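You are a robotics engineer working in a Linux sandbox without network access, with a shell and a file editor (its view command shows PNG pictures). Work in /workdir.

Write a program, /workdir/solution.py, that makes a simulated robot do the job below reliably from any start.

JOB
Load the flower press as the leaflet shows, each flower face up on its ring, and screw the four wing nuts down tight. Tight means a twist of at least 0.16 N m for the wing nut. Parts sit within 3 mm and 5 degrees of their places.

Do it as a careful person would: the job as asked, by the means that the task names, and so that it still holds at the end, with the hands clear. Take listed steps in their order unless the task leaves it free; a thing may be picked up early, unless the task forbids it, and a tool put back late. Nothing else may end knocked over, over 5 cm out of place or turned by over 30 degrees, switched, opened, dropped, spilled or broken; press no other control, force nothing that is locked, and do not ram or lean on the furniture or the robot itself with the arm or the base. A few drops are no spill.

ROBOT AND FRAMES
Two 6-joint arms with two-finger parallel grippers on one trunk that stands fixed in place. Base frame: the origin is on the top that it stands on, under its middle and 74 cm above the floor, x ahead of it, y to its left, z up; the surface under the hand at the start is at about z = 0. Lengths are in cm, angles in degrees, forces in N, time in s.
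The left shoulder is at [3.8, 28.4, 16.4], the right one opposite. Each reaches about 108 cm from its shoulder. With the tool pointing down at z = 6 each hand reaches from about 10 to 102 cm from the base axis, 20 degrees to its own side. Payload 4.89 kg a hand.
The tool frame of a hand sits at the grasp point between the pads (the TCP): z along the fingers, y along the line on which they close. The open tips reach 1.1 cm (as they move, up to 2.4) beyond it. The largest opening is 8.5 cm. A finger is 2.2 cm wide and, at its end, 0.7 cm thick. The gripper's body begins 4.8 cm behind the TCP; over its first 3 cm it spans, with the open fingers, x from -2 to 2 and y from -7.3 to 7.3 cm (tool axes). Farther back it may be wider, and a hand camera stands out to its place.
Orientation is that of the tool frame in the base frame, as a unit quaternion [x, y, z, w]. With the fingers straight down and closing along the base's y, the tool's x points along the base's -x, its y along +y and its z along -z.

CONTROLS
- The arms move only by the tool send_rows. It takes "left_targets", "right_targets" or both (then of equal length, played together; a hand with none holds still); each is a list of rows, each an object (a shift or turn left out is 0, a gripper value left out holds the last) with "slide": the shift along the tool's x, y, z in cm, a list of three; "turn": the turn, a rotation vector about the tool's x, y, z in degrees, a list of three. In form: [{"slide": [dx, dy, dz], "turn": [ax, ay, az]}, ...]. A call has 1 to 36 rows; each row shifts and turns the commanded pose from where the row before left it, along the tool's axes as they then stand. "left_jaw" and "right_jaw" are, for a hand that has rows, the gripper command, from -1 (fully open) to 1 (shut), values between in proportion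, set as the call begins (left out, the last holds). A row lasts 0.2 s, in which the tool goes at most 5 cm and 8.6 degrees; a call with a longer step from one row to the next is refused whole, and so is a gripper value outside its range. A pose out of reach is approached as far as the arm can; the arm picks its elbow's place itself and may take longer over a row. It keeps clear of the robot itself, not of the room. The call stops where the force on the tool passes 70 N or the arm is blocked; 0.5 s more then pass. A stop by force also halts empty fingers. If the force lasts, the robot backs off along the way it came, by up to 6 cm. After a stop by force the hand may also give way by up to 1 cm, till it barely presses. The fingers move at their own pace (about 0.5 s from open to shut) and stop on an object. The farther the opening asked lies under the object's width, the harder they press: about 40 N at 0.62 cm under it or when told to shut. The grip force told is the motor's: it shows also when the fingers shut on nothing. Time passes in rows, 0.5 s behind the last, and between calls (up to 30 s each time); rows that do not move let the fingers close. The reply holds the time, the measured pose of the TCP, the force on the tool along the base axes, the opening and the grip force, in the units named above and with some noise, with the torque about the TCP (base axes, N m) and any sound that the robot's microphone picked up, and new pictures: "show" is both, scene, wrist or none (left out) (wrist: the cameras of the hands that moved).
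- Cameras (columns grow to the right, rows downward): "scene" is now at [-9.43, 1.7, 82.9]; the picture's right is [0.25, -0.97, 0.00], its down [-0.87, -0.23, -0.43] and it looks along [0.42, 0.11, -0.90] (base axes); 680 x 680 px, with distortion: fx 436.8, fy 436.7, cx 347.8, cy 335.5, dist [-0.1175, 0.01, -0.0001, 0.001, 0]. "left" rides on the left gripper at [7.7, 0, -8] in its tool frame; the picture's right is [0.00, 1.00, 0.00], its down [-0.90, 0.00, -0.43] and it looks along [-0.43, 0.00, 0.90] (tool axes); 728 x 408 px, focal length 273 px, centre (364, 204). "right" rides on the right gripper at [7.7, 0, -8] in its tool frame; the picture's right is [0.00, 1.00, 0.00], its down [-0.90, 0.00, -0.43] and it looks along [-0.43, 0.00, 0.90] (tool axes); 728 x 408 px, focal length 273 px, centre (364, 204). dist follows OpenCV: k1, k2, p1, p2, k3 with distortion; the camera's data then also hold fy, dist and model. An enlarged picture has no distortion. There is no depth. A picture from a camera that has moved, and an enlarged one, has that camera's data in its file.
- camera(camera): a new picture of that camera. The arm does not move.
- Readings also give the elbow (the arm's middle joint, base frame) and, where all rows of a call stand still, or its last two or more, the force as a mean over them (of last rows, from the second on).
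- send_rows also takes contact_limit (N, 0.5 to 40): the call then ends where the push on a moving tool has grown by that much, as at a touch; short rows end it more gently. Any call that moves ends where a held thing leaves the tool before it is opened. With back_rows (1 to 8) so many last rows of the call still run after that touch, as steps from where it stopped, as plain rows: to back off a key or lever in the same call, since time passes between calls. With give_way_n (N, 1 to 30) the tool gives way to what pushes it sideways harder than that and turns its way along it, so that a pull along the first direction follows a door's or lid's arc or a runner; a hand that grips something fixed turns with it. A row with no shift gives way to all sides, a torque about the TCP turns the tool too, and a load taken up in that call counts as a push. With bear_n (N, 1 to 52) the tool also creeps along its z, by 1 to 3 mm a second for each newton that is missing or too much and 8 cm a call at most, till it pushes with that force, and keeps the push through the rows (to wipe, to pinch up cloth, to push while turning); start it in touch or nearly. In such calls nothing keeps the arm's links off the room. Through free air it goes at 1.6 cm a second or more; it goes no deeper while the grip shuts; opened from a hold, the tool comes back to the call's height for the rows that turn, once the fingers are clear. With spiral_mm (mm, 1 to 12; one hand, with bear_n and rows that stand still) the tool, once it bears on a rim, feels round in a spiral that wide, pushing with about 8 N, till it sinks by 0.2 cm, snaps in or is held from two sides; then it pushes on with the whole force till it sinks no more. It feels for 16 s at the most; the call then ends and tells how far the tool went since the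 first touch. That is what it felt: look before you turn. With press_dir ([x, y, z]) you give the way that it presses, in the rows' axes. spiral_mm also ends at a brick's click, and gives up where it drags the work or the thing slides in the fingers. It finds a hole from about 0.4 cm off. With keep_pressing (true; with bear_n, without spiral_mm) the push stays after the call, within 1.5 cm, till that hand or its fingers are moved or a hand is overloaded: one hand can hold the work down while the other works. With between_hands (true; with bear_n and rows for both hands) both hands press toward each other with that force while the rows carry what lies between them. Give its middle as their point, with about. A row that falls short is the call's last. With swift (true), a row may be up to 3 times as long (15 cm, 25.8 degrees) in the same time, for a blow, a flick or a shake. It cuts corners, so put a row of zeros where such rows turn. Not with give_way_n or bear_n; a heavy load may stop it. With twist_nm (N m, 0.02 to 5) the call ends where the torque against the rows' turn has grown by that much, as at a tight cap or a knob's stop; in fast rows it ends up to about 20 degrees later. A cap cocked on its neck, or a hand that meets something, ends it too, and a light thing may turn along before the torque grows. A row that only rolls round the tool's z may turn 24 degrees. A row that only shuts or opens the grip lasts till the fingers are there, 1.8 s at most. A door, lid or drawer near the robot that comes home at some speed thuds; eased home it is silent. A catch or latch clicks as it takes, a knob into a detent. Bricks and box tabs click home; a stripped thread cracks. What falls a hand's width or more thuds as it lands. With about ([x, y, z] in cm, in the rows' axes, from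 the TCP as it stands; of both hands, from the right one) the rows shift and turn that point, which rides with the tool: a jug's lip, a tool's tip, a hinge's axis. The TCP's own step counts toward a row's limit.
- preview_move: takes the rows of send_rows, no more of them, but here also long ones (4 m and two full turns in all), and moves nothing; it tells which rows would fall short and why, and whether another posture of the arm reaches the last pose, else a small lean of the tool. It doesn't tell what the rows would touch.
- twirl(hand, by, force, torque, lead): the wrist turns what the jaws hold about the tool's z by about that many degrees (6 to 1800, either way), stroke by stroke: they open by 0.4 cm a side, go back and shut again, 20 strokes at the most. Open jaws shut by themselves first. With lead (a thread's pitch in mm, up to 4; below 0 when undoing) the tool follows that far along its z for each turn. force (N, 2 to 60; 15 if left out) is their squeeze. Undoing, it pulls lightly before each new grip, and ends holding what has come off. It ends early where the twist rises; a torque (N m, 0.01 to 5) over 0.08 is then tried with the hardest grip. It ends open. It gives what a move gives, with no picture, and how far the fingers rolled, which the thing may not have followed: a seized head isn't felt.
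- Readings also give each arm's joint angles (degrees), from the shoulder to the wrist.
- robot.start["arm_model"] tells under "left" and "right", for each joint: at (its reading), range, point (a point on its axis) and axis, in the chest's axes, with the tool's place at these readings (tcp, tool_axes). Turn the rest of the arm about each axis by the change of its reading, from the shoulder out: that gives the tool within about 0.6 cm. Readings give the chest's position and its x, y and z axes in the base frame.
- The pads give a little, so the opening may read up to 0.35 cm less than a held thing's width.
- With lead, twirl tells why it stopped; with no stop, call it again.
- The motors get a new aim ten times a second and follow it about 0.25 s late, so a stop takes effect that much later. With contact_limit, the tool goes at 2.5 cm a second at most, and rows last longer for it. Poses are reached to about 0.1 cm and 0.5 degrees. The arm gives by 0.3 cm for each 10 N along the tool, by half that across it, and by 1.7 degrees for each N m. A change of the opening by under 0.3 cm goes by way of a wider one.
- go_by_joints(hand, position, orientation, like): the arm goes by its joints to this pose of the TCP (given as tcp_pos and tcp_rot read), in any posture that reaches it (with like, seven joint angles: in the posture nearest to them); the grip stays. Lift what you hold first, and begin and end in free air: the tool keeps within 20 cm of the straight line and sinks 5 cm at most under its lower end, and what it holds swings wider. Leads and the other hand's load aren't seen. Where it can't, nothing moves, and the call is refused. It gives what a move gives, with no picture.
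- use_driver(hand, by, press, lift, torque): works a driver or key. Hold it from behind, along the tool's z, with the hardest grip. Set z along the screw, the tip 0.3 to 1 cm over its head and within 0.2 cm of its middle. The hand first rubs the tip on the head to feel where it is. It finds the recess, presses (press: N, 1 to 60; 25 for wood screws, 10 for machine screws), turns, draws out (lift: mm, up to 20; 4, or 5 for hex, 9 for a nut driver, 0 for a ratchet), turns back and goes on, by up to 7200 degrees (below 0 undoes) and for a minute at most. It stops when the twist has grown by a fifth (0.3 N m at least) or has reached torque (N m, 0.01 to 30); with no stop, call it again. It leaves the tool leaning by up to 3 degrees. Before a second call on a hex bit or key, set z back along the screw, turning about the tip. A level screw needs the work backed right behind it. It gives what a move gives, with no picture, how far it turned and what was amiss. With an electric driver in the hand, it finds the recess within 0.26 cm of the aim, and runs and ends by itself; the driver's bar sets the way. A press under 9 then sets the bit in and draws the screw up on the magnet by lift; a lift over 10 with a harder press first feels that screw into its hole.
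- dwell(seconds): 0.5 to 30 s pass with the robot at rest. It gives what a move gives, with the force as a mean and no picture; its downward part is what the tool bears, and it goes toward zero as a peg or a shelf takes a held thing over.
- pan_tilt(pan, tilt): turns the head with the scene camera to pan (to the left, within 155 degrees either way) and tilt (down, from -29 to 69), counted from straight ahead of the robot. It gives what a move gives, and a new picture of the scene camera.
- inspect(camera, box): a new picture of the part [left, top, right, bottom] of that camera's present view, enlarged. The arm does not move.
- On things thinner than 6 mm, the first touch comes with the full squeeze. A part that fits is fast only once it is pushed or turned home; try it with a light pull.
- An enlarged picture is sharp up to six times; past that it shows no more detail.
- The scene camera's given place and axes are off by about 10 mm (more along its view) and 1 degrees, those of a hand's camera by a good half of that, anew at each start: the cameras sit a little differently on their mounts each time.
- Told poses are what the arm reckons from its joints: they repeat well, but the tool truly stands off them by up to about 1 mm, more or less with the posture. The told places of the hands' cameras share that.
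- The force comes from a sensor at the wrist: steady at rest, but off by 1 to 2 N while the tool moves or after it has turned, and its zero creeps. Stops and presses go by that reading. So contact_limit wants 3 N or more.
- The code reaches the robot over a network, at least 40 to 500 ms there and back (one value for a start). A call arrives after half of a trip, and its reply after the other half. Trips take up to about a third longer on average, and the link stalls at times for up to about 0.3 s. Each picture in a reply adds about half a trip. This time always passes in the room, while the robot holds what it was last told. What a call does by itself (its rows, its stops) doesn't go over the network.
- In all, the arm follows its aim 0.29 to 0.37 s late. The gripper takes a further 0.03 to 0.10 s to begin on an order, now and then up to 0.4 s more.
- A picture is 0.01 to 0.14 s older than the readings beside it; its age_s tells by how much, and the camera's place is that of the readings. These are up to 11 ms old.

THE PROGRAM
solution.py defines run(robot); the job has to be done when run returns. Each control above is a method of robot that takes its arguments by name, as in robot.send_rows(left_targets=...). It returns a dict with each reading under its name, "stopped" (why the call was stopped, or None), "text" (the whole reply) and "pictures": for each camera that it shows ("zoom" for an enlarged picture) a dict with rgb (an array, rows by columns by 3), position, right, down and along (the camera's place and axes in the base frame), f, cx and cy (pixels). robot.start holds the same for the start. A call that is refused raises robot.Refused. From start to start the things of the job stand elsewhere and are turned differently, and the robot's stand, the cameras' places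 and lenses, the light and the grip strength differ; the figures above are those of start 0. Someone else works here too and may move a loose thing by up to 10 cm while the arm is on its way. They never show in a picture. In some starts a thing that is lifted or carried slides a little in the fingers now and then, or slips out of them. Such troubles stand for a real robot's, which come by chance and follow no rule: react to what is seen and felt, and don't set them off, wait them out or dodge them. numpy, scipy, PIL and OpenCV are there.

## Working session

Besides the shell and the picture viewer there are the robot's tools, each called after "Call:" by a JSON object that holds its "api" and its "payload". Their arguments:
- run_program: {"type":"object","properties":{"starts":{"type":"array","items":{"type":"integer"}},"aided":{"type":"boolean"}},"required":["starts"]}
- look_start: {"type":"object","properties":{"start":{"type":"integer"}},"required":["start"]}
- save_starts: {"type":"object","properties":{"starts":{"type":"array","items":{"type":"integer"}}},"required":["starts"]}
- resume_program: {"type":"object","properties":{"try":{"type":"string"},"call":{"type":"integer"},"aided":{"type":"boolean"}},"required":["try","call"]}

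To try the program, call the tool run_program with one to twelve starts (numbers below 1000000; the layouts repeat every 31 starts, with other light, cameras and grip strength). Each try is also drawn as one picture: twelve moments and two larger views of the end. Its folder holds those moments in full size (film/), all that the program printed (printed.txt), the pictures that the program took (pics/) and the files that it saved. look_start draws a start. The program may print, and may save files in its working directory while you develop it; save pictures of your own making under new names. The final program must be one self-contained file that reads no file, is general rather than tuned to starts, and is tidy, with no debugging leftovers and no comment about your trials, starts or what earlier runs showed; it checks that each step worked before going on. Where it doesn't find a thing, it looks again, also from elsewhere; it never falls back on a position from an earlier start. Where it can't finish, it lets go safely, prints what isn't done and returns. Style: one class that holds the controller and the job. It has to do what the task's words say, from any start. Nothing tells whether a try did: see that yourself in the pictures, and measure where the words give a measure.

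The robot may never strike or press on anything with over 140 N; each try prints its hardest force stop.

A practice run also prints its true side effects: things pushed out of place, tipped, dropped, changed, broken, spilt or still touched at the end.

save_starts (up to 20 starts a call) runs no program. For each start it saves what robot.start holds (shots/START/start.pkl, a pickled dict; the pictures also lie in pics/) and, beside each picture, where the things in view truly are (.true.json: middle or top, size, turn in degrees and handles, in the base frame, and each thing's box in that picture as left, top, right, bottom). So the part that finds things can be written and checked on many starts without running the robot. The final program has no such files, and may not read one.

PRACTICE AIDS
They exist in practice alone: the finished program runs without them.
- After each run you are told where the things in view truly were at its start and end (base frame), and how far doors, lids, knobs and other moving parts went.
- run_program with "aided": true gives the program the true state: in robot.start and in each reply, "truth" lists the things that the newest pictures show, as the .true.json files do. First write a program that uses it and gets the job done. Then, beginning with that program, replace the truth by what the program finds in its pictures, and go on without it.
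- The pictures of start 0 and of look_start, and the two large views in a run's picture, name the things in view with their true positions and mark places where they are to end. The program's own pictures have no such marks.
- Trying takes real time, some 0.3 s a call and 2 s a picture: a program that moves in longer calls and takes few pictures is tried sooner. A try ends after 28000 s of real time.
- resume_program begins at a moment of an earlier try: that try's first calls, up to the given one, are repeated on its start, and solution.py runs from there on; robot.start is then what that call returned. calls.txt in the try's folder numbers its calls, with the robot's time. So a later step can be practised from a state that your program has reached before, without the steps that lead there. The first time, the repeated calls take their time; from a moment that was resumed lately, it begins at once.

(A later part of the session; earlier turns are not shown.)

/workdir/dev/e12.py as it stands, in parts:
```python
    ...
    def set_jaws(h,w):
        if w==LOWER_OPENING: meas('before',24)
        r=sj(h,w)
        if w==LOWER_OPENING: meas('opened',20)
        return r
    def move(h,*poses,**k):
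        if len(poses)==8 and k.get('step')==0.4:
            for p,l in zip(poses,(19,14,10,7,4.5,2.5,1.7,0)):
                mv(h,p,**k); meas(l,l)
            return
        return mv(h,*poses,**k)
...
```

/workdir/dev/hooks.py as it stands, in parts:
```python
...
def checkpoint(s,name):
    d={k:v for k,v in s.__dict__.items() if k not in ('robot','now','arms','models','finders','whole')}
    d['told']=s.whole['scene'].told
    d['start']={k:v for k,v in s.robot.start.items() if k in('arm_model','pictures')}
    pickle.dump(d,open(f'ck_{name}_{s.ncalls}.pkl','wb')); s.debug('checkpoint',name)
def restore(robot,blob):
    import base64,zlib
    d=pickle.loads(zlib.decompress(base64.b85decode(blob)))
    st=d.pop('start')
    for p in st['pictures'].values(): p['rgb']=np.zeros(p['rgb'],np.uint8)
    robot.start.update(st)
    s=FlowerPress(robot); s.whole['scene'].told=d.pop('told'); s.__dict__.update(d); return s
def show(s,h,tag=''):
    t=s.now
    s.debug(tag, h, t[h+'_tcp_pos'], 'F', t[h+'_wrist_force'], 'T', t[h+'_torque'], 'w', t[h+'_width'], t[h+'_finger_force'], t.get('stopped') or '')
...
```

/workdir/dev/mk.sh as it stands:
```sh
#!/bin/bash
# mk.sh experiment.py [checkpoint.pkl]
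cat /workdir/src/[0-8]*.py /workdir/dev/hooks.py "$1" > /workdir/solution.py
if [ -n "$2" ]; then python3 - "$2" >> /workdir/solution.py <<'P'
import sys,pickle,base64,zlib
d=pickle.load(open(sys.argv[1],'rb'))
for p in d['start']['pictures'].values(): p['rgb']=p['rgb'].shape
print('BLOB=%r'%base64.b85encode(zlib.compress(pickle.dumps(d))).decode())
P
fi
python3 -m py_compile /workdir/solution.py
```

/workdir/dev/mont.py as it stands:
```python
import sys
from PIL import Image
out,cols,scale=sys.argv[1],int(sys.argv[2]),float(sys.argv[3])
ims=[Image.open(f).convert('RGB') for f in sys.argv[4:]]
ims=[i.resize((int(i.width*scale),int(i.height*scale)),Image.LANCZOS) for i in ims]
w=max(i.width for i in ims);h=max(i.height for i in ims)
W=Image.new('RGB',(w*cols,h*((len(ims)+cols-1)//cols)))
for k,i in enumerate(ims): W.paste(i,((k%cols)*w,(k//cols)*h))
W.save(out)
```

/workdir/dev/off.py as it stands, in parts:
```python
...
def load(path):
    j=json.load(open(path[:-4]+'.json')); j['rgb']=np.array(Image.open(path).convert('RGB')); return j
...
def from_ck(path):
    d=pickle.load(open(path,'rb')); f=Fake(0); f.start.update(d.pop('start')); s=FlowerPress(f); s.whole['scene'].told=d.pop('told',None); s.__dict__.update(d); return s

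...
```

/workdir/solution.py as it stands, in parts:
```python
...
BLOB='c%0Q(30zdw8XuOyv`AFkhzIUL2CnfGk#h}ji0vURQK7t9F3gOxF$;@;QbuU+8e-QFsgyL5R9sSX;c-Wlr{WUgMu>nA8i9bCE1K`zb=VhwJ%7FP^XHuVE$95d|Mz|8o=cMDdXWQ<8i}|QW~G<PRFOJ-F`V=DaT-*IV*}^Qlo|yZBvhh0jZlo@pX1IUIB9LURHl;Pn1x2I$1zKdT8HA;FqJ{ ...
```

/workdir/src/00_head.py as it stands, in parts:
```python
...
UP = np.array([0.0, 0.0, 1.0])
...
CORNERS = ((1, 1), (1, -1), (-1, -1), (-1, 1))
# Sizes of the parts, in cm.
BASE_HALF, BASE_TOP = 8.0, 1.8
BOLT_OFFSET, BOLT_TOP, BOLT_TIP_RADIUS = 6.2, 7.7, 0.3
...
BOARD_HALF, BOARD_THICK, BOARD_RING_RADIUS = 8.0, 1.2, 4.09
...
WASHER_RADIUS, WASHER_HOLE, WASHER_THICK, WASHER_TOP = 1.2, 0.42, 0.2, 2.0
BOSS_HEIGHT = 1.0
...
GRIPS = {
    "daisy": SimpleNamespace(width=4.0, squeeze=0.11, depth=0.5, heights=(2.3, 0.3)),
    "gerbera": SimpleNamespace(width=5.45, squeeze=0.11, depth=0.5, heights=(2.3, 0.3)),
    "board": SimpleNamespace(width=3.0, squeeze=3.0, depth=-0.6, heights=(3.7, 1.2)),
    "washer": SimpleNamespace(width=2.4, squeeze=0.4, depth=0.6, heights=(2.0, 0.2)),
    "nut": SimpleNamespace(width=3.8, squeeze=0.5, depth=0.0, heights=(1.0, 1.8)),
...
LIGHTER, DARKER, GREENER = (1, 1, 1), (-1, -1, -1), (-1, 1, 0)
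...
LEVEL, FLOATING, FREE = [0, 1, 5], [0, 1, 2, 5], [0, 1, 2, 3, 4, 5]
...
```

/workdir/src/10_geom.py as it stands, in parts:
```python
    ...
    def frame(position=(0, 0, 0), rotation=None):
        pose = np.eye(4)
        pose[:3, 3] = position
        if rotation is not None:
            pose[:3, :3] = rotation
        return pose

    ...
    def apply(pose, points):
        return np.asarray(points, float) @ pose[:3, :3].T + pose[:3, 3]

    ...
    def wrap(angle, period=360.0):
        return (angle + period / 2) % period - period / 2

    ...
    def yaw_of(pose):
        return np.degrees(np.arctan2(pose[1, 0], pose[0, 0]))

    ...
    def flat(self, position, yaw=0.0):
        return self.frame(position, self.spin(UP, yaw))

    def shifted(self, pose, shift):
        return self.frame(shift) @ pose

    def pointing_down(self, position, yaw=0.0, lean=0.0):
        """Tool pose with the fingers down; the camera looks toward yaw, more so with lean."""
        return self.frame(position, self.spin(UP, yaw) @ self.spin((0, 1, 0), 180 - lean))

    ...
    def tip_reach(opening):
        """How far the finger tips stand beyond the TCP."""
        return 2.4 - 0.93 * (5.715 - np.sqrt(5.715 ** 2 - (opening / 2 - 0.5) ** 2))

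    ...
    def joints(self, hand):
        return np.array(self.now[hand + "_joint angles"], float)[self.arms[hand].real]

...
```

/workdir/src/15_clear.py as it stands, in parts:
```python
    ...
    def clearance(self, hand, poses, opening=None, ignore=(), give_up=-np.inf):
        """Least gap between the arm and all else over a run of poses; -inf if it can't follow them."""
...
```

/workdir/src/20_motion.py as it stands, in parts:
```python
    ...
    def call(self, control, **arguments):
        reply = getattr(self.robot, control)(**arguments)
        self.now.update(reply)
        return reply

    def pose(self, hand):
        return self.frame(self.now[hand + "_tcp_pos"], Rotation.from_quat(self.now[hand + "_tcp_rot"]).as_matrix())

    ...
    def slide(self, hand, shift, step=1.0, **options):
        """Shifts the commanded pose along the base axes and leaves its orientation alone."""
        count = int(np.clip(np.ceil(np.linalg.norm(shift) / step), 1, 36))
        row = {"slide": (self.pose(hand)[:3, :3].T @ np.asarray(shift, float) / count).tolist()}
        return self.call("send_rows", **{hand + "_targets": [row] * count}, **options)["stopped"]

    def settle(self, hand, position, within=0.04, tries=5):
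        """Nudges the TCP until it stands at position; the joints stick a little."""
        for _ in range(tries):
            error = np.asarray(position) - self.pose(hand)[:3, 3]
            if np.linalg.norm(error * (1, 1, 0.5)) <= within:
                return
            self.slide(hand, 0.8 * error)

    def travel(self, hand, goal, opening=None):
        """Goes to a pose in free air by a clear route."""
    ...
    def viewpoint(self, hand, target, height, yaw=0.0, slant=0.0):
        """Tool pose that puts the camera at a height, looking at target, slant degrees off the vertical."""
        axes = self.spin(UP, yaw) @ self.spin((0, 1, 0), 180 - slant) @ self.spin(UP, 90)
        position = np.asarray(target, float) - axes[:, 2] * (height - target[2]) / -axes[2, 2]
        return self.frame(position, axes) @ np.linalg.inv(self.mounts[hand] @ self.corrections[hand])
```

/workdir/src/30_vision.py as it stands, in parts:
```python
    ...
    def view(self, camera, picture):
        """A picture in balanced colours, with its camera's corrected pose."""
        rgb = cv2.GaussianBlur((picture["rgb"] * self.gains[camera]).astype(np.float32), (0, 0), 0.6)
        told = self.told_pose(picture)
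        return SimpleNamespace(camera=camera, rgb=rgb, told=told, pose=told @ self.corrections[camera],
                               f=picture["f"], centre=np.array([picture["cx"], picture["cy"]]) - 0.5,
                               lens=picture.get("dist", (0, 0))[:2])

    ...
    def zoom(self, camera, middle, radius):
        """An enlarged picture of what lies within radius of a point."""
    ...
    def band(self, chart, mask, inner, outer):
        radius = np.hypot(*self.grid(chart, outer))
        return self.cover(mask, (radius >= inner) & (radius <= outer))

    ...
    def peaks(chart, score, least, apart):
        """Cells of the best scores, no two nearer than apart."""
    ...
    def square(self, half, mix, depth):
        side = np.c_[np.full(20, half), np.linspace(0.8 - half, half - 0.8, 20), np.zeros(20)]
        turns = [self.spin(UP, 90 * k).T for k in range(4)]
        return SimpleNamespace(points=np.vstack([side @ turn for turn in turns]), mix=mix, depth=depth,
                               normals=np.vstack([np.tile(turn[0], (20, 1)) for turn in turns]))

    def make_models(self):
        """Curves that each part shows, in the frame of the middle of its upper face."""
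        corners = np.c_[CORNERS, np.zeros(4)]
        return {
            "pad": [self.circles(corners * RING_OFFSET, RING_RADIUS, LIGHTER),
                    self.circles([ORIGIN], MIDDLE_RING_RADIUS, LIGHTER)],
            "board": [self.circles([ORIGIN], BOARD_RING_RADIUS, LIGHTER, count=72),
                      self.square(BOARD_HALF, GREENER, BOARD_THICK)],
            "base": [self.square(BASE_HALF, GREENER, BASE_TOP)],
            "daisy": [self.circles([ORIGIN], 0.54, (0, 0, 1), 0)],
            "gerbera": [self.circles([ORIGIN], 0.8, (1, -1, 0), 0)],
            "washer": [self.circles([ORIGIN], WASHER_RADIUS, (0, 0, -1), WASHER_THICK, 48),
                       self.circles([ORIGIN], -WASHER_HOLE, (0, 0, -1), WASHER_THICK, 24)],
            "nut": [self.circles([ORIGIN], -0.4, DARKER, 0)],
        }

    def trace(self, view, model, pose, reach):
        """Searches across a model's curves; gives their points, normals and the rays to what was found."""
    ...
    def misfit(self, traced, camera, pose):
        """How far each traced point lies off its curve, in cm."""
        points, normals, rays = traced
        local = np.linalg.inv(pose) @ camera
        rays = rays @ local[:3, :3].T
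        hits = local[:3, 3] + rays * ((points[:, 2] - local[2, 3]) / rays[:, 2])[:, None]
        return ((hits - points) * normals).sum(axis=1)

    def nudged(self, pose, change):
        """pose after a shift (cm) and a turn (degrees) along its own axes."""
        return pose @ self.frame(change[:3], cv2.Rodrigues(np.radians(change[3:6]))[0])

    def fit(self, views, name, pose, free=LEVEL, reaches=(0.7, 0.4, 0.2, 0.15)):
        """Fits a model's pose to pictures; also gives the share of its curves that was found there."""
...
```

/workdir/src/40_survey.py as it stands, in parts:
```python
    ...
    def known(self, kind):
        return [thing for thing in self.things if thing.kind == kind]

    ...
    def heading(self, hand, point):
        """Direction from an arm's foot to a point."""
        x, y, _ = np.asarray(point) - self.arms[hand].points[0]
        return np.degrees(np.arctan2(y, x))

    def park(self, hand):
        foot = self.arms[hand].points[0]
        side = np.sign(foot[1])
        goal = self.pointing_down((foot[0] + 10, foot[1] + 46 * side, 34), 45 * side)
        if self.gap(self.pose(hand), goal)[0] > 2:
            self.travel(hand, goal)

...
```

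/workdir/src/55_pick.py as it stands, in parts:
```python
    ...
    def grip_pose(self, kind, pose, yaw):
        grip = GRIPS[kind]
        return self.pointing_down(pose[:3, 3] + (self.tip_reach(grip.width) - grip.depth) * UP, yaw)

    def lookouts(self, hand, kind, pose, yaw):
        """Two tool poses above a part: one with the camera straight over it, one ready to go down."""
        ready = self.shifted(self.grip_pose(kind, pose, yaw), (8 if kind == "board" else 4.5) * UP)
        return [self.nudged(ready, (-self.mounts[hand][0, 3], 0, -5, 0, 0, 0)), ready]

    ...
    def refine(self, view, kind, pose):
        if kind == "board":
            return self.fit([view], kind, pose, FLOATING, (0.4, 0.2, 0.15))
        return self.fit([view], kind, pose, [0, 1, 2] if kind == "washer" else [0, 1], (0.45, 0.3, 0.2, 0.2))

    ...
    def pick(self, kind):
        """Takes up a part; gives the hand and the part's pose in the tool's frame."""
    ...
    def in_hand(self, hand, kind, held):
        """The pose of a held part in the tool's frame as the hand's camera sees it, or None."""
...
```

View /tmp/m.png

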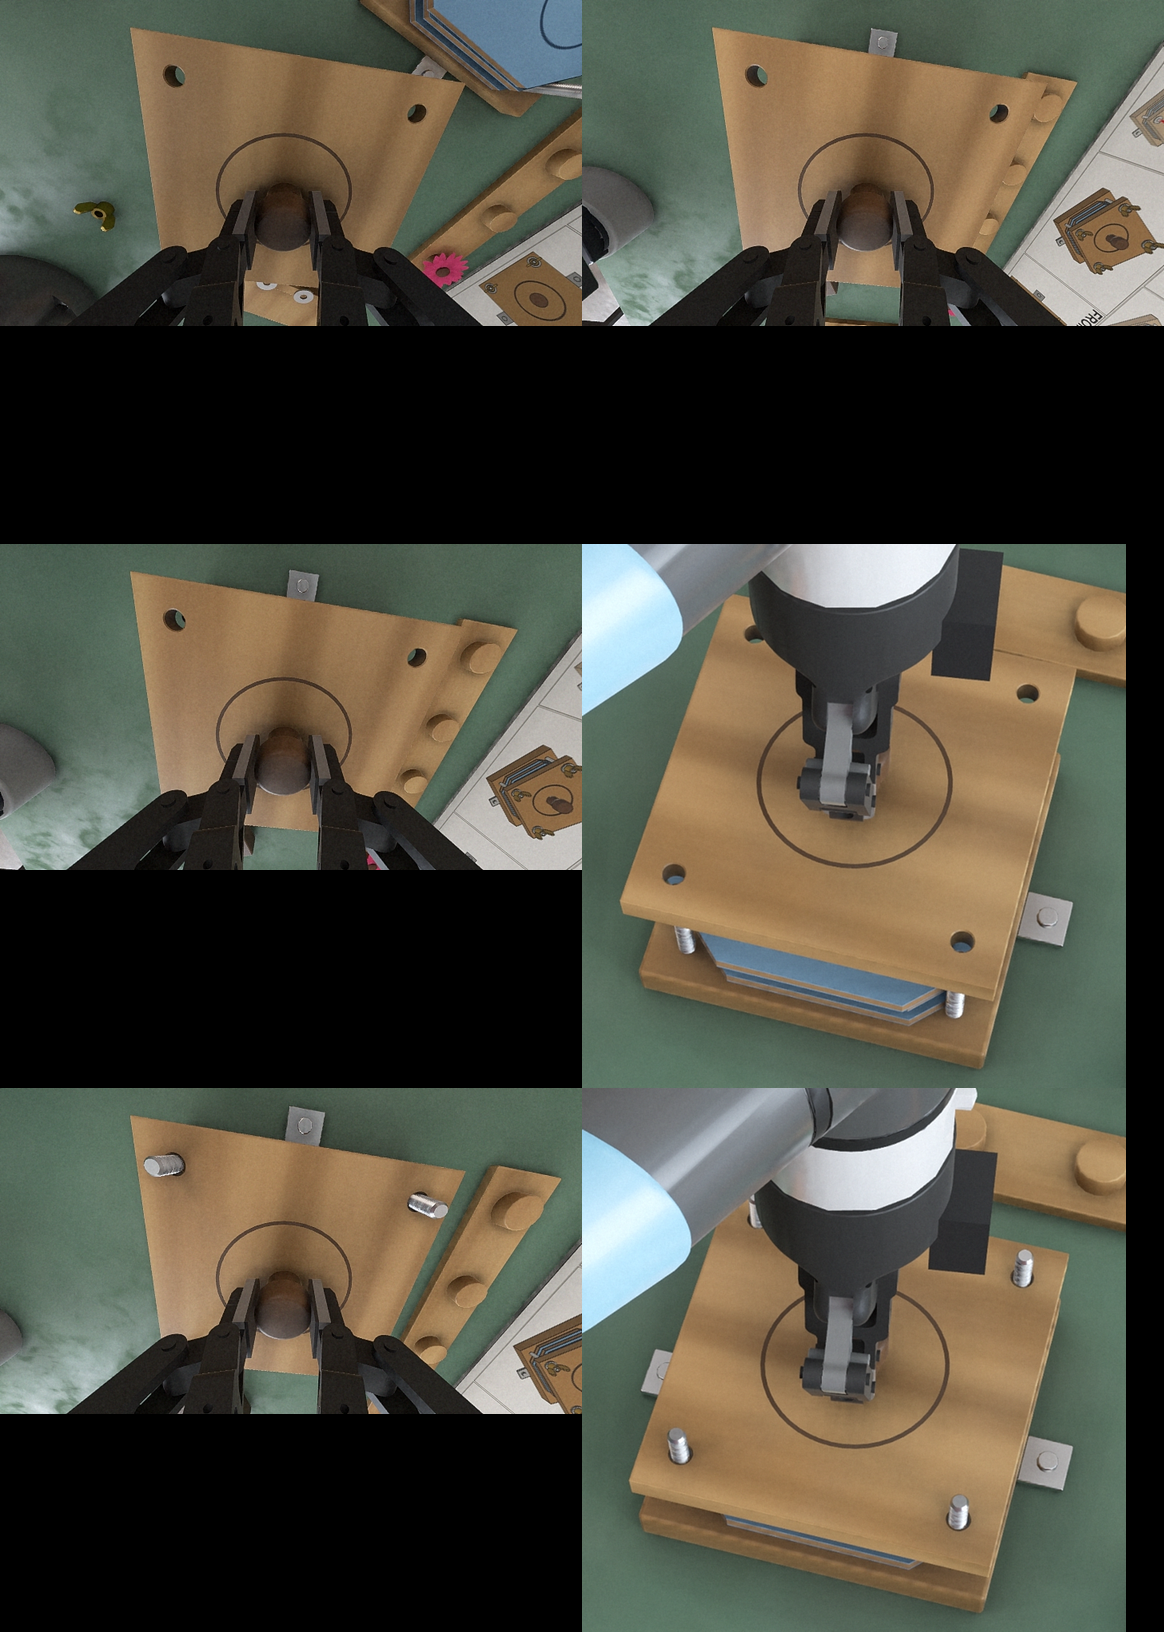

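```bash
cd /workdir; ls runs/026_start0/*.pkl; cat > dev/e14.py <<'E'
def run(robot):
    s=restore(robot,BLOB); h='right'
    s.park('left')
    P=s.press[h]
    for c in CORNERS[:2]:
        b=s.apply(P,(c[0]*6.2,c[1]*6.2,BOLT_TOP-BASE_TOP))
        s.travel(h,s.nudged(s.pointing_down(b+6*UP,30),(-7.7,0,0,0,0,0))); s.zoom(h,b,1.2)
    n=sorted(s.known('nut'),key=lambda t:t.pose[0,3])[2]
    print(n.pose[:3,3],s.yaw_of(n.pose))
    y=s.wrap(s.yaw_of(n.pose)+90,180)
    s.travel(h,s.nudged(s.pointing_down(n.pose[:3,3]+6*UP,y),(-7.7,0,0,0,0,0))); s.zoom(h,n.pose[:3,3],2)
    for yy in (y,y+90):
      for a in (yy,yy+180):
        g=s.viewpoint(h,n.pose[:3,3],12,a,55)
        if s.clearance(h,[g])>0.5:
            s.travel(h,g); s.zoom(h,n.pose[:3,3],2); break
      else: print('no view')
E
dev/mk.sh dev/e14.py runs/026_start0/ck_board_219.pkl
```

```text
runs/026_start0/ck_board_219.pkl
```

Call:
{"api": "resume_program", "payload": {"try": "runs/026_start0", "call": 219}}

```text
start 0: the program ran to its end; ended at 395 s after 10 calls; force stops 0; side effects: none; picture: runs/027_start0/film.png
truly, at the start (base frame, cm): blotter pad middle [25.0, 32.4, 2.9], turned -75.0 degrees; blotter pad middle [25.8, 52.3, 2.9], turned -108.0 degrees; blotter pad middle [48.2, 42.5, 2.9], turned -101.0 degrees; daisy head middle [46.7, 19.1, 2.3], turned -91.0 degrees; daisy head middle [46.5, 11.9, 2.3], turned -91.0 degrees; daisy head middle [46.4, 4.7, 2.3], turned -91.0 degrees; daisy head middle [46.2, -2.5, 2.3], turned -91.0 degrees; gerbera head middle [46.1, -10.5, 2.3], turned -91.0 degrees; press top board middle [24.1, -7.6, 4.6], turned -68.0 degrees; washer middle [25.0, -22.2, 1.9], turned -90.0 degrees; washer middle [30.0, -22.2, 1.9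], turned -90.0 degrees; washer middle [35.0, -22.2, 1.9], turned -90.0 degrees; washer middle [40.0, -22.2, 1.9], turned -90.0 degrees; wing nut middle [43.5, -34.9, 1.0], turned 174.0 degrees; wing nut middle [53.5, -26.6, 1.0], turned -13.0 degrees; wing nut middle [10.9, -22.8, 1.0], turned 160.0 degrees
truly, at the end (base frame, cm): blotter pad middle [30.3, 13.0, 4.0], turned -90.0 degrees; blotter pad middle [30.5, 12.7, 2.1], turned -90.0 degrees; blotter pad middle [30.6, 12.9, 3.3], turned 90.0 degrees; gerbera head middle [46.0, -10.5, 2.3], turned -93.0 degrees; press top board middle [30.5, 13.0, 6.5], turned -90.0 degrees; washer middle [25.0, -22.2, 1.9], turned -90.0 degrees; washer middle [30.0, -22.2, 1.9], turned -90.0 degrees; washer middle [35.0, -22.2, 1.9], turned -90.0 degrees; washer middle [40.0, -22.2, 1.9], turned -90.0 degrees; wing nut middle [43.5, -34.9, 1.0], turned 174.0 degrees; wing nut middle [53.5, -26.6, 1.0], turned -13.0 degrees; wing nut middle [10.9, -22.8, 1.0], turned 160.0 degrees; wing nut middle [38.0, -36.2, 1.0], turned -63.0 degrees; parts board middle [32.5, -25.0, 0.9], turned -90.0 degrees; rest block middle [24.1, -7.6, 1.3], turned -68.0 degrees
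[ 43.3  -34.88   1.  ] 163.66362130049674
no view
```

```bash
cd /workdir; P=runs/027_start0/pics; python3 dev/mont.py /tmp/m.png 2 0.7 $(ls $P/*.png | tail -4)
```

```text
(no output)
```

View /tmp/m.png

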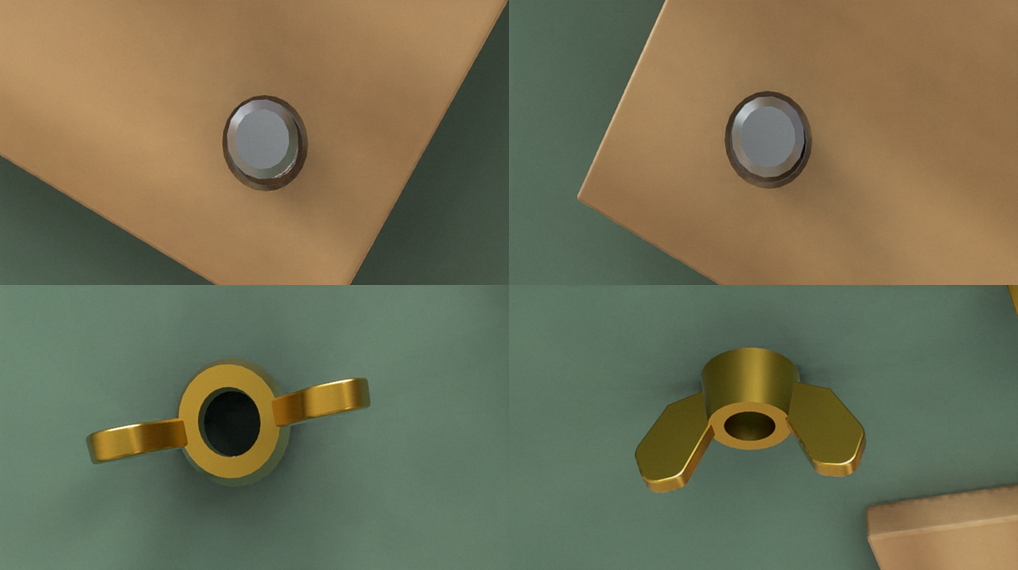

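```bash
cd /workdir; cat > src/65_bolts.py <<'E'
    # ---------------------------------------------------- washers and nuts

    def bolt_tip(self, hand, corner):
        return self.apply(self.press[hand], (*np.multiply(corner, BOLT_OFFSET), BOLT_TOP - BASE_TOP))

    def find_tip(self, view, expected):
        """The middle of a bolt's flat tip in a picture from straight above."""
        chart = self.chart(view, self.flat(expected), 0.8, 0.012)
        edges = np.minimum(ndimage.gaussian_gradient_magnitude(chart.light, 1.2), 0.025) / 0.025
        score = self.band(chart, edges, BOLT_TIP_RADIUS - 0.02, BOLT_TIP_RADIUS + 0.02) - self.band(chart, edges, 0, 0.25)
        score *= np.linalg.norm(chart.places - expected, axis=2) < 0.35
        self.debug("tip", score.max(), chart.places[np.unravel_index(score.argmax(), score.shape)] - expected)
        return next((chart.places[cell] for cell in self.peaks(chart, score, 0.35, 1)), expected)

    def over_bolt(self, hand, kind, held, corner):
        """Brings a held washer or nut to just above a bolt, by measuring both."""
        tip = self.bolt_tip(hand, corner)
        below = WASHER_THICK if kind == "washer" else BOSS_HEIGHT
        place = self.flat(tip + below * UP)
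        yaw = self.heading(hand, tip)
        self.load[hand] = np.array([(*held[:3, 3], GRIPS[kind].width / 2)])
        self.travel(hand, self.lookouts(hand, kind, place, yaw)[0])
        self.load[hand] = np.zeros((0, 4))
        tip = self.find_tip(self.zoom(hand, tip, 1.2), tip)
        self.move(hand, self.shifted(self.grip_pose(kind, place, yaw), 2.5 * UP))
        held = self.in_hand(hand, kind, held)
        position = tip + (below + 0.3) * UP - self.pose(hand)[:3, :3] @ held[:3, 3]
        self.slide(hand, position - self.pose(hand)[:3, 3])
        self.settle(hand, position, 0.03)
        self.zoom(hand, tip, 2)

    def lay_washer(self, corner):
        hand, held = self.pick("washer")
        self.over_bolt(hand, "washer", held, corner)
        drop = self.pose(hand)[2, 3] - self.tip_reach(GRIPS["washer"].width) - self.stack.pose[2, 3] - 0.3
        self.slide(hand, -drop * UP, step=0.15, contact_limit=4)
        show(self, hand, "down")
        self.zoom(hand, self.bolt_tip(hand, corner), 2)
        self.set_jaws(hand, GRIPS["washer"].width + 0.8)
        self.slide(hand, 5 * UP, step=2)
        self.zoom(hand, self.bolt_tip(hand, corner), 2)
E
cat > dev/e14.py <<'E'
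def run(robot):
    s=restore(robot,BLOB)
    s.rail=90.0+0*s.yaw_of(s.press['right'])
    s.rail=0.0
    for c in CORNERS: s.lay_washer(c)
    checkpoint(s,'washers')
E
dev/mk.sh dev/e14.py runs/026_start0/ck_board_219.pkl
```

```text
(no output)
```

Call:
{"api": "resume_program", "payload": {"try": "runs/026_start0", "call": 219}}

```text
start 0: the program ran to its end; ended at 468 s after 92 calls; force stops 0; side effects: none; picture: runs/028_start0/film.png
truly, at the start (base frame, cm): blotter pad middle [25.0, 32.4, 2.9], turned -75.0 degrees; blotter pad middle [25.8, 52.3, 2.9], turned -108.0 degrees; blotter pad middle [48.2, 42.5, 2.9], turned -101.0 degrees; daisy head middle [46.7, 19.1, 2.3], turned -91.0 degrees; daisy head middle [46.5, 11.9, 2.3], turned -91.0 degrees; daisy head middle [46.4, 4.7, 2.3], turned -91.0 degrees; daisy head middle [46.2, -2.5, 2.3], turned -91.0 degrees; gerbera head middle [46.1, -10.5, 2.3], turned -91.0 degrees; press top board middle [24.1, -7.6, 4.6], turned -68.0 degrees; washer middle [25.0, -22.2, 1.9], turned -90.0 degrees; washer middle [30.0, -22.2, 1.9], turned -90.0 degrees; washer middle [35.0, -22.2, 1.9], turned -90.0 degrees; washer middle [40.0, -22.2, 1.9], turned -90.0 degrees; wing nut middle [43.5, -34.9, 1.0], turned 174.0 degrees; wing nut middle [53.5, -26.6, 1.0], turned -13.0 degrees; wing nut middle [10.9, -22.8, 1.0], turned 160.0 degrees
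truly, at the end (base frame, cm): blotter pad middle [30.5, 12.7, 2.1], turned -90.0 degrees; gerbera head middle [46.0, -10.5, 2.3], turned -93.0 degrees; press top board middle [30.5, 13.0, 6.5], turned -90.0 degrees; washer middle [24.4, 24.3, 0.1], turned 2.0 degrees; washer middle [23.6, 8.6, 5.7], turned -161.0 degrees; washer middle [35.2, 8.3, 5.7], turned -134.0 degrees; wing nut middle [43.5, -34.9, 1.0], turned 174.0 degrees; wing nut middle [53.5, -26.6, 1.0], turned -13.0 degrees; wing nut middle [10.9, -22.8, 1.0], turned 160.0 degrees; wing nut middle [38.0, -36.2, 1.0], turned -63.0 degrees; rest block middle [25.0, 32.4, 1.3], turned -75.0 degrees; short rose middle [18.2, -89.0, 5.5], turned 110.0 degrees; short rose middle [18.4, -96.6, 5.5], turned -170.0 degrees; short rose middle [26.1, -89.0, 5.5], turned -90.0 degrees; short rose middle [26.0, -96.7, 5.5], turned -130.0 degrees; rest block middle [24.1, -7.6, 1.3], turned -68.0 degrees
0
[377s #223] locate washer [ 39.91 -22.21   2.2 ] miss 0.019
[382s #227] gripped left [39.85, -22.21, 3.78] F [-0.7, 0.3, -0.2] T [-0.05, -0.09, 0.0] w 2.39 18.0 
[387s #230] tip 0.678 [0.01 0.02 0.  ]
[388s #232] in hand washer 0.75 [ 0.29 -0.   -0.26  0.    0.    0.  ]
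[392s #235] down left [36.34, 19.38, 9.48] F [-0.4, 0.0, 0.6] T [-0.01, -0.05, 0.0] w 2.39 17.8 stopped in row 7 (left hand): the force on the tool changed by as much as was asked; the commanded pose now lies on the row's line, as far along as the tool got
[398s #241] sight washer 0.986 [ 34.87 -22.23   2.2 ] 0.0
[399s #243] sight washer 0.875 [ 35.06 -22.21   1.89] 0.0
[399s #243] locate washer [ 34.87 -22.23   2.25] miss 0.029
[404s #247] gripped left [34.87, -22.22, 3.79] F [-0.4, 0.1, -0.4] T [-0.03, -0.08, -0.02] w 2.39 18.7 
[408s #250] tip 0.691 [-0.02  0.04  0.  ]
[409s #252] in hand washer 0.75 [ 0.37 -0.02 -0.16 -0.   -0.   -0.  ]
[417s #260] down left [36.33, 7.14, 9.48] F [-0.4, 0.7, 0.7] T [-0.1, -0.05, 0.0] w 2.39 18.8 stopped in row 7 (left hand): the force on the tool changed by as much as was asked; the commanded pose now lies on the row's line, as far along as the tool got
[422s #266] sight washer 0.972 [ 29.88 -22.22   2.2 ] 0.0
[424s #268] sight washer 0.889 [ 30.04 -22.21   1.87] 0.0
[424s #268] locate washer [ 29.88 -22.22   2.17] miss 0.017
[430s #274] gripped left [29.94, -22.22, 3.83] F [-0.6, -0.4, -1.0] T [0.07, -0.08, -0.01] w 2.39 19.4 
[434s #277] tip 0.839 [-0.02  0.04  0.  ]
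[436s #279] in hand washer 0.736 [ 0.29 -0.03 -0.21 -0.   -0.    0.  ]
[439s #282] down left [24.13, 6.99, 9.52] F [-0.3, 0.3, 0.5] T [-0.03, -0.04, 0.01] w 2.39 19.6 stopped in row 7 (left hand): the force on the tool changed by as much as was asked; the commanded pose now lies on the row's line, as far along as the tool got
[444s #288] sight washer 1.0 [ 24.88 -22.22   2.2 ] 0.0
[446s #290] sight washer 0.903 [ 25.05 -22.23   1.9 ] 0.0
[446s #290] locate washer [ 24.88 -22.22   2.21] miss 0.008
[451s #294] gripped left [24.89, -22.21, 3.81] F [0.8, 0.2, 0.2] T [-0.03, 0.12, 0.0] w 2.39 18.6 
[456s #297] tip 0.837 [-0.01  0.02  0.  ]
[457s #299] in hand washer 0.736 [ 0.44 -0.01 -0.26 -0.    0.   -0.  ]
[465s #307] down left [24.0, 19.54, 9.41] F [0.3, 0.5, -0.1] T [-0.09, 0.04, 0.01] w 2.29 15.9 stopped in row 8 (left hand): the force on the tool changed by as much as was asked; the commanded pose now lies on the row's line, as far along as the tool got
[468s #311] checkpoint washers
```

```bash
cd /workdir; P=runs/028_start0/pics; python3 dev/mont.py /tmp/m.png 2 0.7 $(ls $P/*.png | tail -7)
```

```text
(no output)
```

View /tmp/m.png

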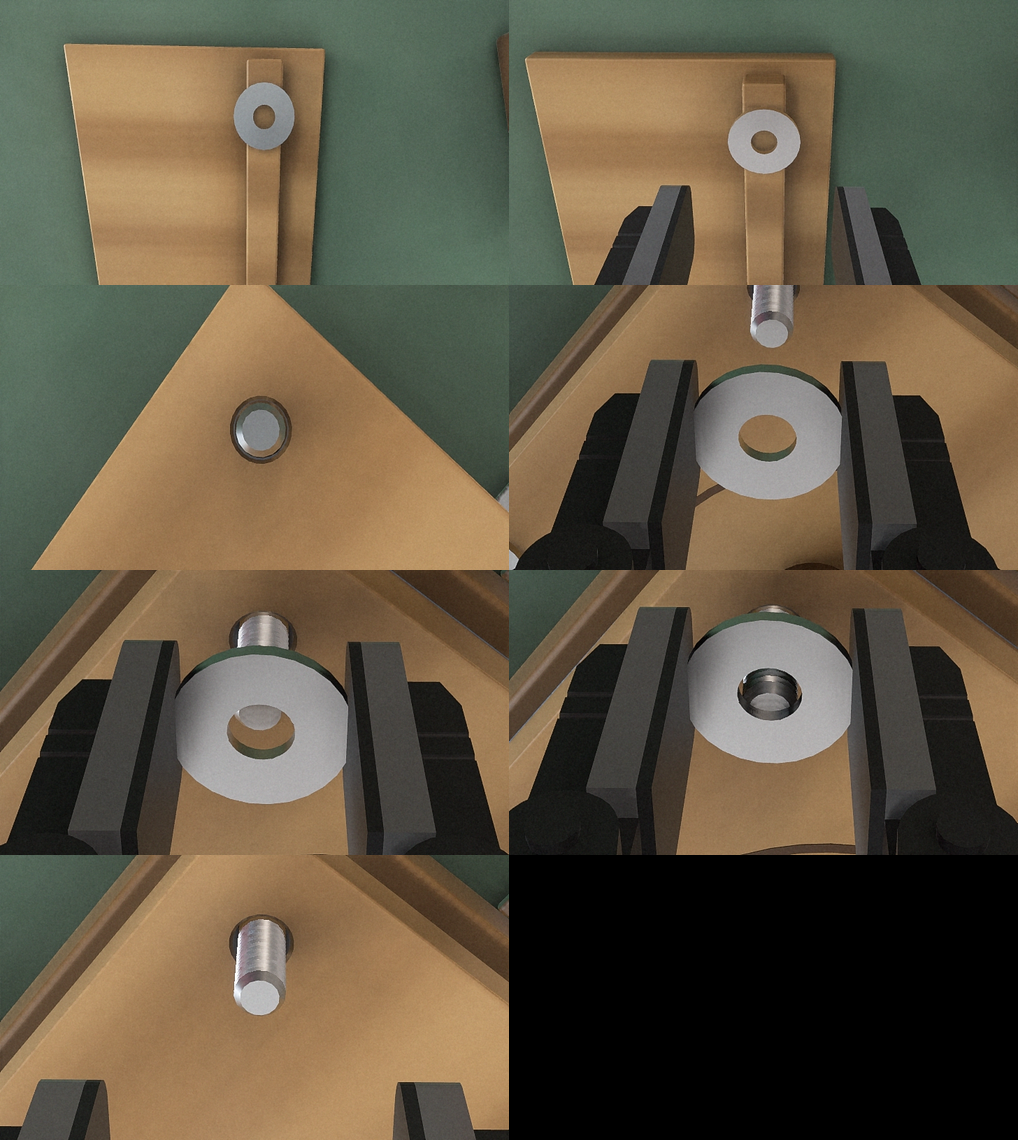

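```bash
cd /workdir; ls runs/014_start0/pics/*.png | tr '\n' ' '; grep calibrate runs/014_start0/printed.txt; cat > dev/o8.py <<'E'
exec(open('dev/off.py').read())
run='runs/014_start0'
s=from_ck(run+'/ck_survey_53.pkl')
files=sorted(glob.glob(run+'/pics/*_zoom.png'))
for h,fs in (('right',files[:8]),('left',files[8:16])):
    press=s.press[h]; views=[s.view(h,load(f)) for f in fs]
    traces=[s.trace(v,s.models['base'],s.fit([v],'base',press,FREE,(0.4,0.2,0.15))[0],0.15) for v in views]
    for free in ([],[0],[0,1]):
        def errors(c):
            cor,pose=s.nudged(np.eye(4),c[:6]),s.nudged(press,c[6:9]@np.eye(6)[LEVEL])
            e=np.zeros(2); e[free]=c[9:]
            out=[]
            for (p,n,r),v in zip(traces,views):
                p=p+n*e[0]; p=p+np.outer(p[:,2]<-1,UP*e[1])
                out.append(s.misfit((p,n,r),v.told@cor,pose))
            return np.concatenate(out+[c[:6]*0.01])
        c=np.zeros(9+len(free))
        for sc in (0.5,0.05): c=least_squares(errors,c,loss='soft_l1',f_scale=sc).x
        print(h,c.round(3),np.median(np.abs(errors(c))).round(4))
E
python3 dev/o8.py
```

```text
runs/014_start0/pics/000_left.png runs/014_start0/pics/000_right.png runs/014_start0/pics/000_scene.png runs/014_start0/pics/007_scene.png runs/014_start0/pics/011_zoom.png runs/014_start0/pics/014_zoom.png runs/014_start0/pics/016_zoom.png runs/014_start0/pics/019_zoom.png runs/014_start0/pics/021_zoom.png runs/014_start0/pics/024_zoom.png runs/014_start0/pics/026_zoom.png runs/014_start0/pics/028_zoom.png runs/014_start0/pics/031_right.png runs/014_start0/pics/034_right.png runs/014_start0/pics/037_right.png runs/014_start0/pics/042_zoom.png runs/014_start0/pics/044_zoom.png runs/014_start0/pics/047_zoom.png runs/014_start0/pics/050_zoom.png runs/014_start0/pics/052_zoom.png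 runs/014_start0/pics/055_zoom.png runs/014_start0/pics/057_zoom.png runs/014_start0/pics/059_zoom.png runs/014_start0/pics/062_left.png runs/014_start0/pics/065_left.png runs/014_start0/pics/067_left.png runs/014_start0/pics/070_zoom.png runs/014_start0/pics/072_zoom.png runs/014_start0/pics/082_zoom.png runs/014_start0/pics/084_zoom.png runs/014_start0/pics/087_zoom.png runs/014_start0/pics/092_zoom.png [52s #22] calibrate right 8 [ 0.43  0.21  0.15 -0.15  0.03  0.32] [30.65 12.92  1.8 ] -0.143 0.021
[105s #45] calibrate left 8 [ 0.28  0.26 -0.57  0.4   0.39 -0.34] [30.44 12.95  1.8 ] -0.07 0.011
right [ 0.43  0.21  0.15 -0.15  0.03  0.32  0.   -0.   -0.  ] 0.0207
right [ 0.43  0.21  0.12 -0.17  0.03  0.32 -0.   -0.   -0.    0.01] 0.0214
right [ 0.43  0.22  0.09 -0.16  0.04  0.31 -0.    0.    0.01  0.03  0.35] 0.0179
left [ 0.28  0.26 -0.57  0.4   0.4  -0.34  0.   -0.    0.  ] 0.0111
left [ 0.28  0.26 -0.59  0.4   0.4  -0.34 -0.    0.    0.    0.01] 0.0107
left [ 0.28  0.29 -0.62  0.43  0.39 -0.33 -0.01  0.   -0.01  0.02  0.67] 0.0086
```

```bash
cd /workdir; python3 - <<'E'
p='/workdir/src/30_vision.py'; t=open(p).read()
t=t.replace("np.linspace(0.8 - half, half - 0.8, 20), np.zeros(20)]","np.linspace(0.8 - half, half - 0.8, 20), np.full(20, -BEVEL)]")
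t=t.replace("self.square(BOARD_HALF, GREENER, BOARD_THICK)","self.square(BOARD_HALF, GREENER, BOARD_THICK - 2 * BEVEL)").replace("self.square(BASE_HALF, GREENER, BASE_TOP)","self.square(BASE_HALF, GREENER, BASE_TOP - 2 * BEVEL)")
t=t.replace("(0, 0, -1), WASHER_THICK, 48)","(0, 0, -1), 0, 48)").replace("(0, 0, -1), WASHER_THICK, 24)","(0, 0, -1), 0, 24)")
open(p,'w').write(t)
p='/workdir/src/00_head.py'; t=open(p).read()
t=t.replace("BASE_HALF, BASE_TOP = 8.0, 1.8","BASE_HALF, BASE_TOP, BEVEL = 8.0, 1.8, 0.13")
open(p,'w').write(t)
p='/workdir/src/55_pick.py'; t=open(p).read()
t=t.replace('[0, 1, 2] if kind == "washer" else [0, 1]','[0, 1]')
open(p,'w').write(t)
E
cat >> dev/hooks.py <<'E'
def bevelfix(s):
    for h in s.arms: s.corrections[h]=np.linalg.inv(s.mounts[h])@s.frame((0,0,0.13))@s.mounts[h]@s.corrections[h]
    T=s.whole['scene'].told; s.corrections['scene']=np.linalg.inv(T)@s.frame((0,0,-0.13))@T@s.corrections['scene']
E
sed -i 's/    s=restore(robot,BLOB)$/    s=restore(robot,BLOB); bevelfix(s)/' dev/e14.py; dev/mk.sh dev/e14.py runs/026_start0/ck_board_219.pkl
```

```text
(no output)
```

Call:
{"api": "resume_program", "payload": {"try": "runs/026_start0", "call": 219}}

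```text
start 0: the program ran to its end; ended at 476 s after 97 calls; force stops 0; side effects: none; picture: runs/029_start0/film.png
truly, at the start (base frame, cm): blotter pad middle [25.0, 32.4, 2.9], turned -75.0 degrees; blotter pad middle [25.8, 52.3, 2.9], turned -108.0 degrees; blotter pad middle [48.2, 42.5, 2.9], turned -101.0 degrees; daisy head middle [46.7, 19.1, 2.3], turned -91.0 degrees; daisy head middle [46.5, 11.9, 2.3], turned -91.0 degrees; daisy head middle [46.4, 4.7, 2.3], turned -91.0 degrees; daisy head middle [46.2, -2.5, 2.3], turned -91.0 degrees; gerbera head middle [46.1, -10.5, 2.3], turned -91.0 degrees; press top board middle [24.1, -7.6, 4.6], turned -68.0 degrees; washer middle [25.0, -22.2, 1.9], turned -90.0 degrees; washer middle [30.0, -22.2, 1.9], turned -90.0 degrees; washer middle [35.0, -22.2, 1.9], turned -90.0 degrees; washer middle [40.0, -22.2, 1.9], turned -90.0 degrees; wing nut middle [43.5, -34.9, 1.0], turned 174.0 degrees; wing nut middle [53.5, -26.6, 1.0], turned -13.0 degrees; wing nut middle [10.9, -22.8, 1.0], turned 160.0 degrees
truly, at the end (base frame, cm): blotter pad middle [30.5, 12.7, 2.1], turned -90.0 degrees; gerbera head middle [46.0, -10.5, 2.3], turned -93.0 degrees; press top board middle [30.5, 13.0, 6.5], turned -90.0 degrees; washer middle [24.3, 19.2, 5.7], turned -141.0 degrees; washer middle [24.2, 6.8, 5.7], turned -152.0 degrees; washer middle [36.7, 6.9, 5.7], turned -139.0 degrees; wing nut middle [43.5, -34.9, 1.0], turned 174.0 degrees; wing nut middle [53.5, -26.6, 1.0], turned -13.0 degrees; wing nut middle [10.9, -22.8, 1.0], turned 160.0 degrees; wing nut middle [38.0, -36.2, 1.0], turned -63.0 degrees; rest block middle [25.0, 32.4, 1.3], turned -75.0 degrees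; short rose middle [18.2, -89.0, 5.5], turned 110.0 degrees; short rose middle [18.4, -96.6, 5.5], turned -170.0 degrees; short rose middle [26.1, -89.0, 5.5], turned -90.0 degrees; short rose middle [26.0, -96.7, 5.5], turned -130.0 degrees; rest block middle [24.1, -7.6, 1.3], turned -68.0 degrees
[376s #221] sight washer 0.986 [ 39.9  -22.21   2.  ] 0.0
[377s #223] sight washer 1.0 [ 39.9  -22.23   2.  ] 0.0
[377s #223] locate washer [ 39.9  -22.21   2.01] miss 0.018
[382s #227] gripped left [39.91, -22.23, 3.63] F [-0.7, -0.2, -0.5] T [0.03, -0.08, 0.0] w 2.39 18.0 
[387s #230] tip 0.78 [0.02 0.04 0.  ]
[389s #232] in hand washer 0.972 [ 0.01  0.01 -0.   -0.    0.    0.  ]
[396s #239] down left [36.66, 19.15, 8.32] F [-0.2, -0.5, 0.3] T [0.07, -0.03, 0.0] w 2.39 18.4 
[403s #245] sight washer 0.986 [ 34.87 -22.22   2.  ] 0.0
[404s #247] sight washer 1.0 [ 34.88 -22.21   2.  ] 0.0
[404s #247] locate washer [ 34.87 -22.22   2.02] miss 0.012
[410s #252] gripped left [34.84, -22.2, 3.71] F [-0.1, -0.5, -0.1] T [0.07, -0.02, -0.01] w 2.39 19.6 
[414s #255] tip 0.688 [0.01 0.06 0.  ]
[415s #257] in hand washer 0.972 [ 0.08  0.   -0.   -0.    0.   -0.  ]
[420s #261] down left [36.6, 6.9, 8.22] F [0.1, -0.1, 0.8] T [-0.09, 0.02, 0.01] w 2.39 18.8 
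[426s #267] sight washer 1.0 [ 29.87 -22.23   2.  ] 0.0
[427s #269] sight washer 1.0 [ 29.87 -22.24   2.  ] 0.0
[427s #269] locate washer [ 29.87 -22.23   1.99] miss 0.013
[432s #273] gripped left [29.89, -22.25, 3.82] F [-0.3, 0.8, 0.1] T [-0.11, -0.03, 0.0] w 2.39 18.9 
[436s #276] tip 0.837 [0.01 0.05 0.  ]
[437s #278] in hand washer 0.986 [ 0.01 -0.04 -0.   -0.    0.   -0.  ]
[446s #286] down left [24.24, 6.81, 8.28] F [-0.3, 0.1, 0.7] T [-0.02, -0.05, 0.01] w 2.39 18.9 
[451s #292] sight washer 1.0 [ 24.88 -22.23   2.  ] 0.0
[453s #294] sight washer 1.0 [ 24.88 -22.22   2.  ] 0.0
[453s #294] locate washer [ 24.88 -22.23   2.01] miss 0.01
[459s #299] gripped left [24.86, -22.21, 3.77] F [0.3, 0.5, 0.2] T [-0.06, 0.04, -0.01] w 2.39 18.5 
[463s #302] tip 0.82 [-0.01  0.04  0.  ]
[465s #304] in hand washer 0.972 [0.01 0.01 0.   0.   0.   0.  ]
[474s #312] down left [24.28, 19.19, 8.2] F [0.2, 0.1, 0.7] T [-0.02, 0.03, 0.01] w 2.39 18.9 
[476s #316] checkpoint washers
```

```bash
cd /workdir; cat > dev/e15.py <<'E'
def run(robot):
    s=restore(robot,BLOB)
    h,held=s.pick('nut')
    s.over_bolt(h,'nut',held,CORNERS[0])
    show(s,h,'over')
    s.slide(h,-1.0*UP,step=0.1,contact_limit=4); show(s,h,'touch')
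    tip=s.bolt_tip(h,CORNERS[0])
    s.zoom(h,tip+UP,2.5)
    checkpoint(s,'nut_on')
    r=s.call('twirl',hand=h,by=540,force=20,lead=1.25,torque=0.25)
    print(r['text'].split('\n')[-3:]); show(s,h,'twirled'); print(s.joints(h))
    s.zoom(h,tip+UP,2.5)
E
dev/mk.sh dev/e15.py runs/029_start0/ck_washers_316.pkl
```

```text
(no output)
```

Call:
{"api": "resume_program", "payload": {"try": "runs/029_start0", "call": 316}}

```text
start 0: the program ran to its end; ended at 543 s after 24 calls; force stops 0; side effects: none; picture: runs/030_start0/film.png
truly, at the start (base frame, cm): blotter pad middle [25.0, 32.4, 2.9], turned -75.0 degrees; blotter pad middle [25.8, 52.3, 2.9], turned -108.0 degrees; blotter pad middle [48.2, 42.5, 2.9], turned -101.0 degrees; daisy head middle [46.7, 19.1, 2.3], turned -91.0 degrees; daisy head middle [46.5, 11.9, 2.3], turned -91.0 degrees; daisy head middle [46.4, 4.7, 2.3], turned -91.0 degrees; daisy head middle [46.2, -2.5, 2.3], turned -91.0 degrees; gerbera head middle [46.1, -10.5, 2.3], turned -91.0 degrees; press top board middle [24.1, -7.6, 4.6], turned -68.0 degrees; washer middle [25.0, -22.2, 1.9], turned -90.0 degrees; washer middle [30.0, -22.2, 1.9], turned -90.0 degrees; washer middle [35.0, -22.2, 1.9], turned -90.0 degrees; washer middle [40.0, -22.2, 1.9], turned -90.0 degrees; wing nut middle [43.5, -34.9, 1.0], turned 174.0 degrees; wing nut middle [53.5, -26.6, 1.0], turned -13.0 degrees; wing nut middle [10.9, -22.8, 1.0], turned 160.0 degrees
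truly, at the end (base frame, cm): blotter pad middle [30.5, 12.7, 2.1], turned -90.0 degrees; gerbera head middle [46.0, -10.5, 2.3], turned -93.0 degrees; press top board middle [30.5, 13.0, 6.5], turned -90.0 degrees; washer middle [24.3, 19.2, 5.7], turned -141.0 degrees; washer middle [24.3, 6.8, 5.7], turned -135.0 degrees; washer middle [36.7, 6.9, 5.7], turned -139.0 degrees; washer middle [36.7, 19.2, 5.7], turned -127.0 degrees; wing nut middle [43.5, -34.9, 1.0], turned 174.0 degrees; wing nut middle [53.5, -26.6, 1.0], turned -13.0 degrees; wing nut middle [36.7, 19.2, 7.9], turned 52.0 degrees; wing nut middle [38.0, -36.2, 1.0], turned -63.0 degrees; rest block middle [25.0, 32.4, 1.3], turned -75.0 degrees; peg board middle [46.4, 4.3, 1.0], turned -91.0 degrees; short rose middle [18.2, -89.0, 5.5], turned 110.0 degrees; short rose middle [18.4, -96.6, 5.5], turned -170.0 degrees; rest block middle [48.2, 42.5, 1.3], turned -101.0 degrees
[481s #318] sight nut 1.0 [ 10.82 -22.76   1.  ] 160.064
[482s #320] sight nut 1.0 [ 10.8  -22.75   1.  ] 163.487
[482s #320] locate nut [ 10.82 -22.76   1.01] miss 0.017
[488s #324] gripped left [10.81, -22.74, 3.26] F [0.4, -0.1, -0.1] T [0.03, 0.04, 0.0] w 3.85 23.4 
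[493s #327] tip 0.733 [0.   0.02 0.  ]
[495s #329] in hand nut 0.806 [ 0.06  0.17  0.   -0.    0.    0.  ]
[500s #336] over left [36.6, 19.28, 11.22] F [0.2, -0.9, 0.8] T [0.11, 0.07, -0.03] w 3.8 23.0 
[503s #337] touch left [36.59, 19.26, 10.32] F [0.8, -1.3, 0.0] T [-0.01, -0.02, 0.0] w 3.8 22.8 stopped in row 10 (left hand): the force on the tool changed by as much as was asked; the commanded pose now lies on the row's line, as far along as the tool got
[503s #338] checkpoint nut_on
['head pan, tilt: [14.5, 64.4]', 'fingers rolled: 540.0', 'strokes: 5']
[543s #339] twirled left [36.7, 19.14, 10.29] F [-0.6, -0.2, -0.3] T [0.04, -0.09, 0.0] w 5.59 0.1 
[ 16.1  -6.9 134.9 128.1  89.9 -20.6]
```

```bash
cd /workdir; P=runs/030_start0/pics; python3 dev/mont.py /tmp/m.png 2 0.7 $(ls $P/*.png | tail -6)
```

```text
(no output)
```

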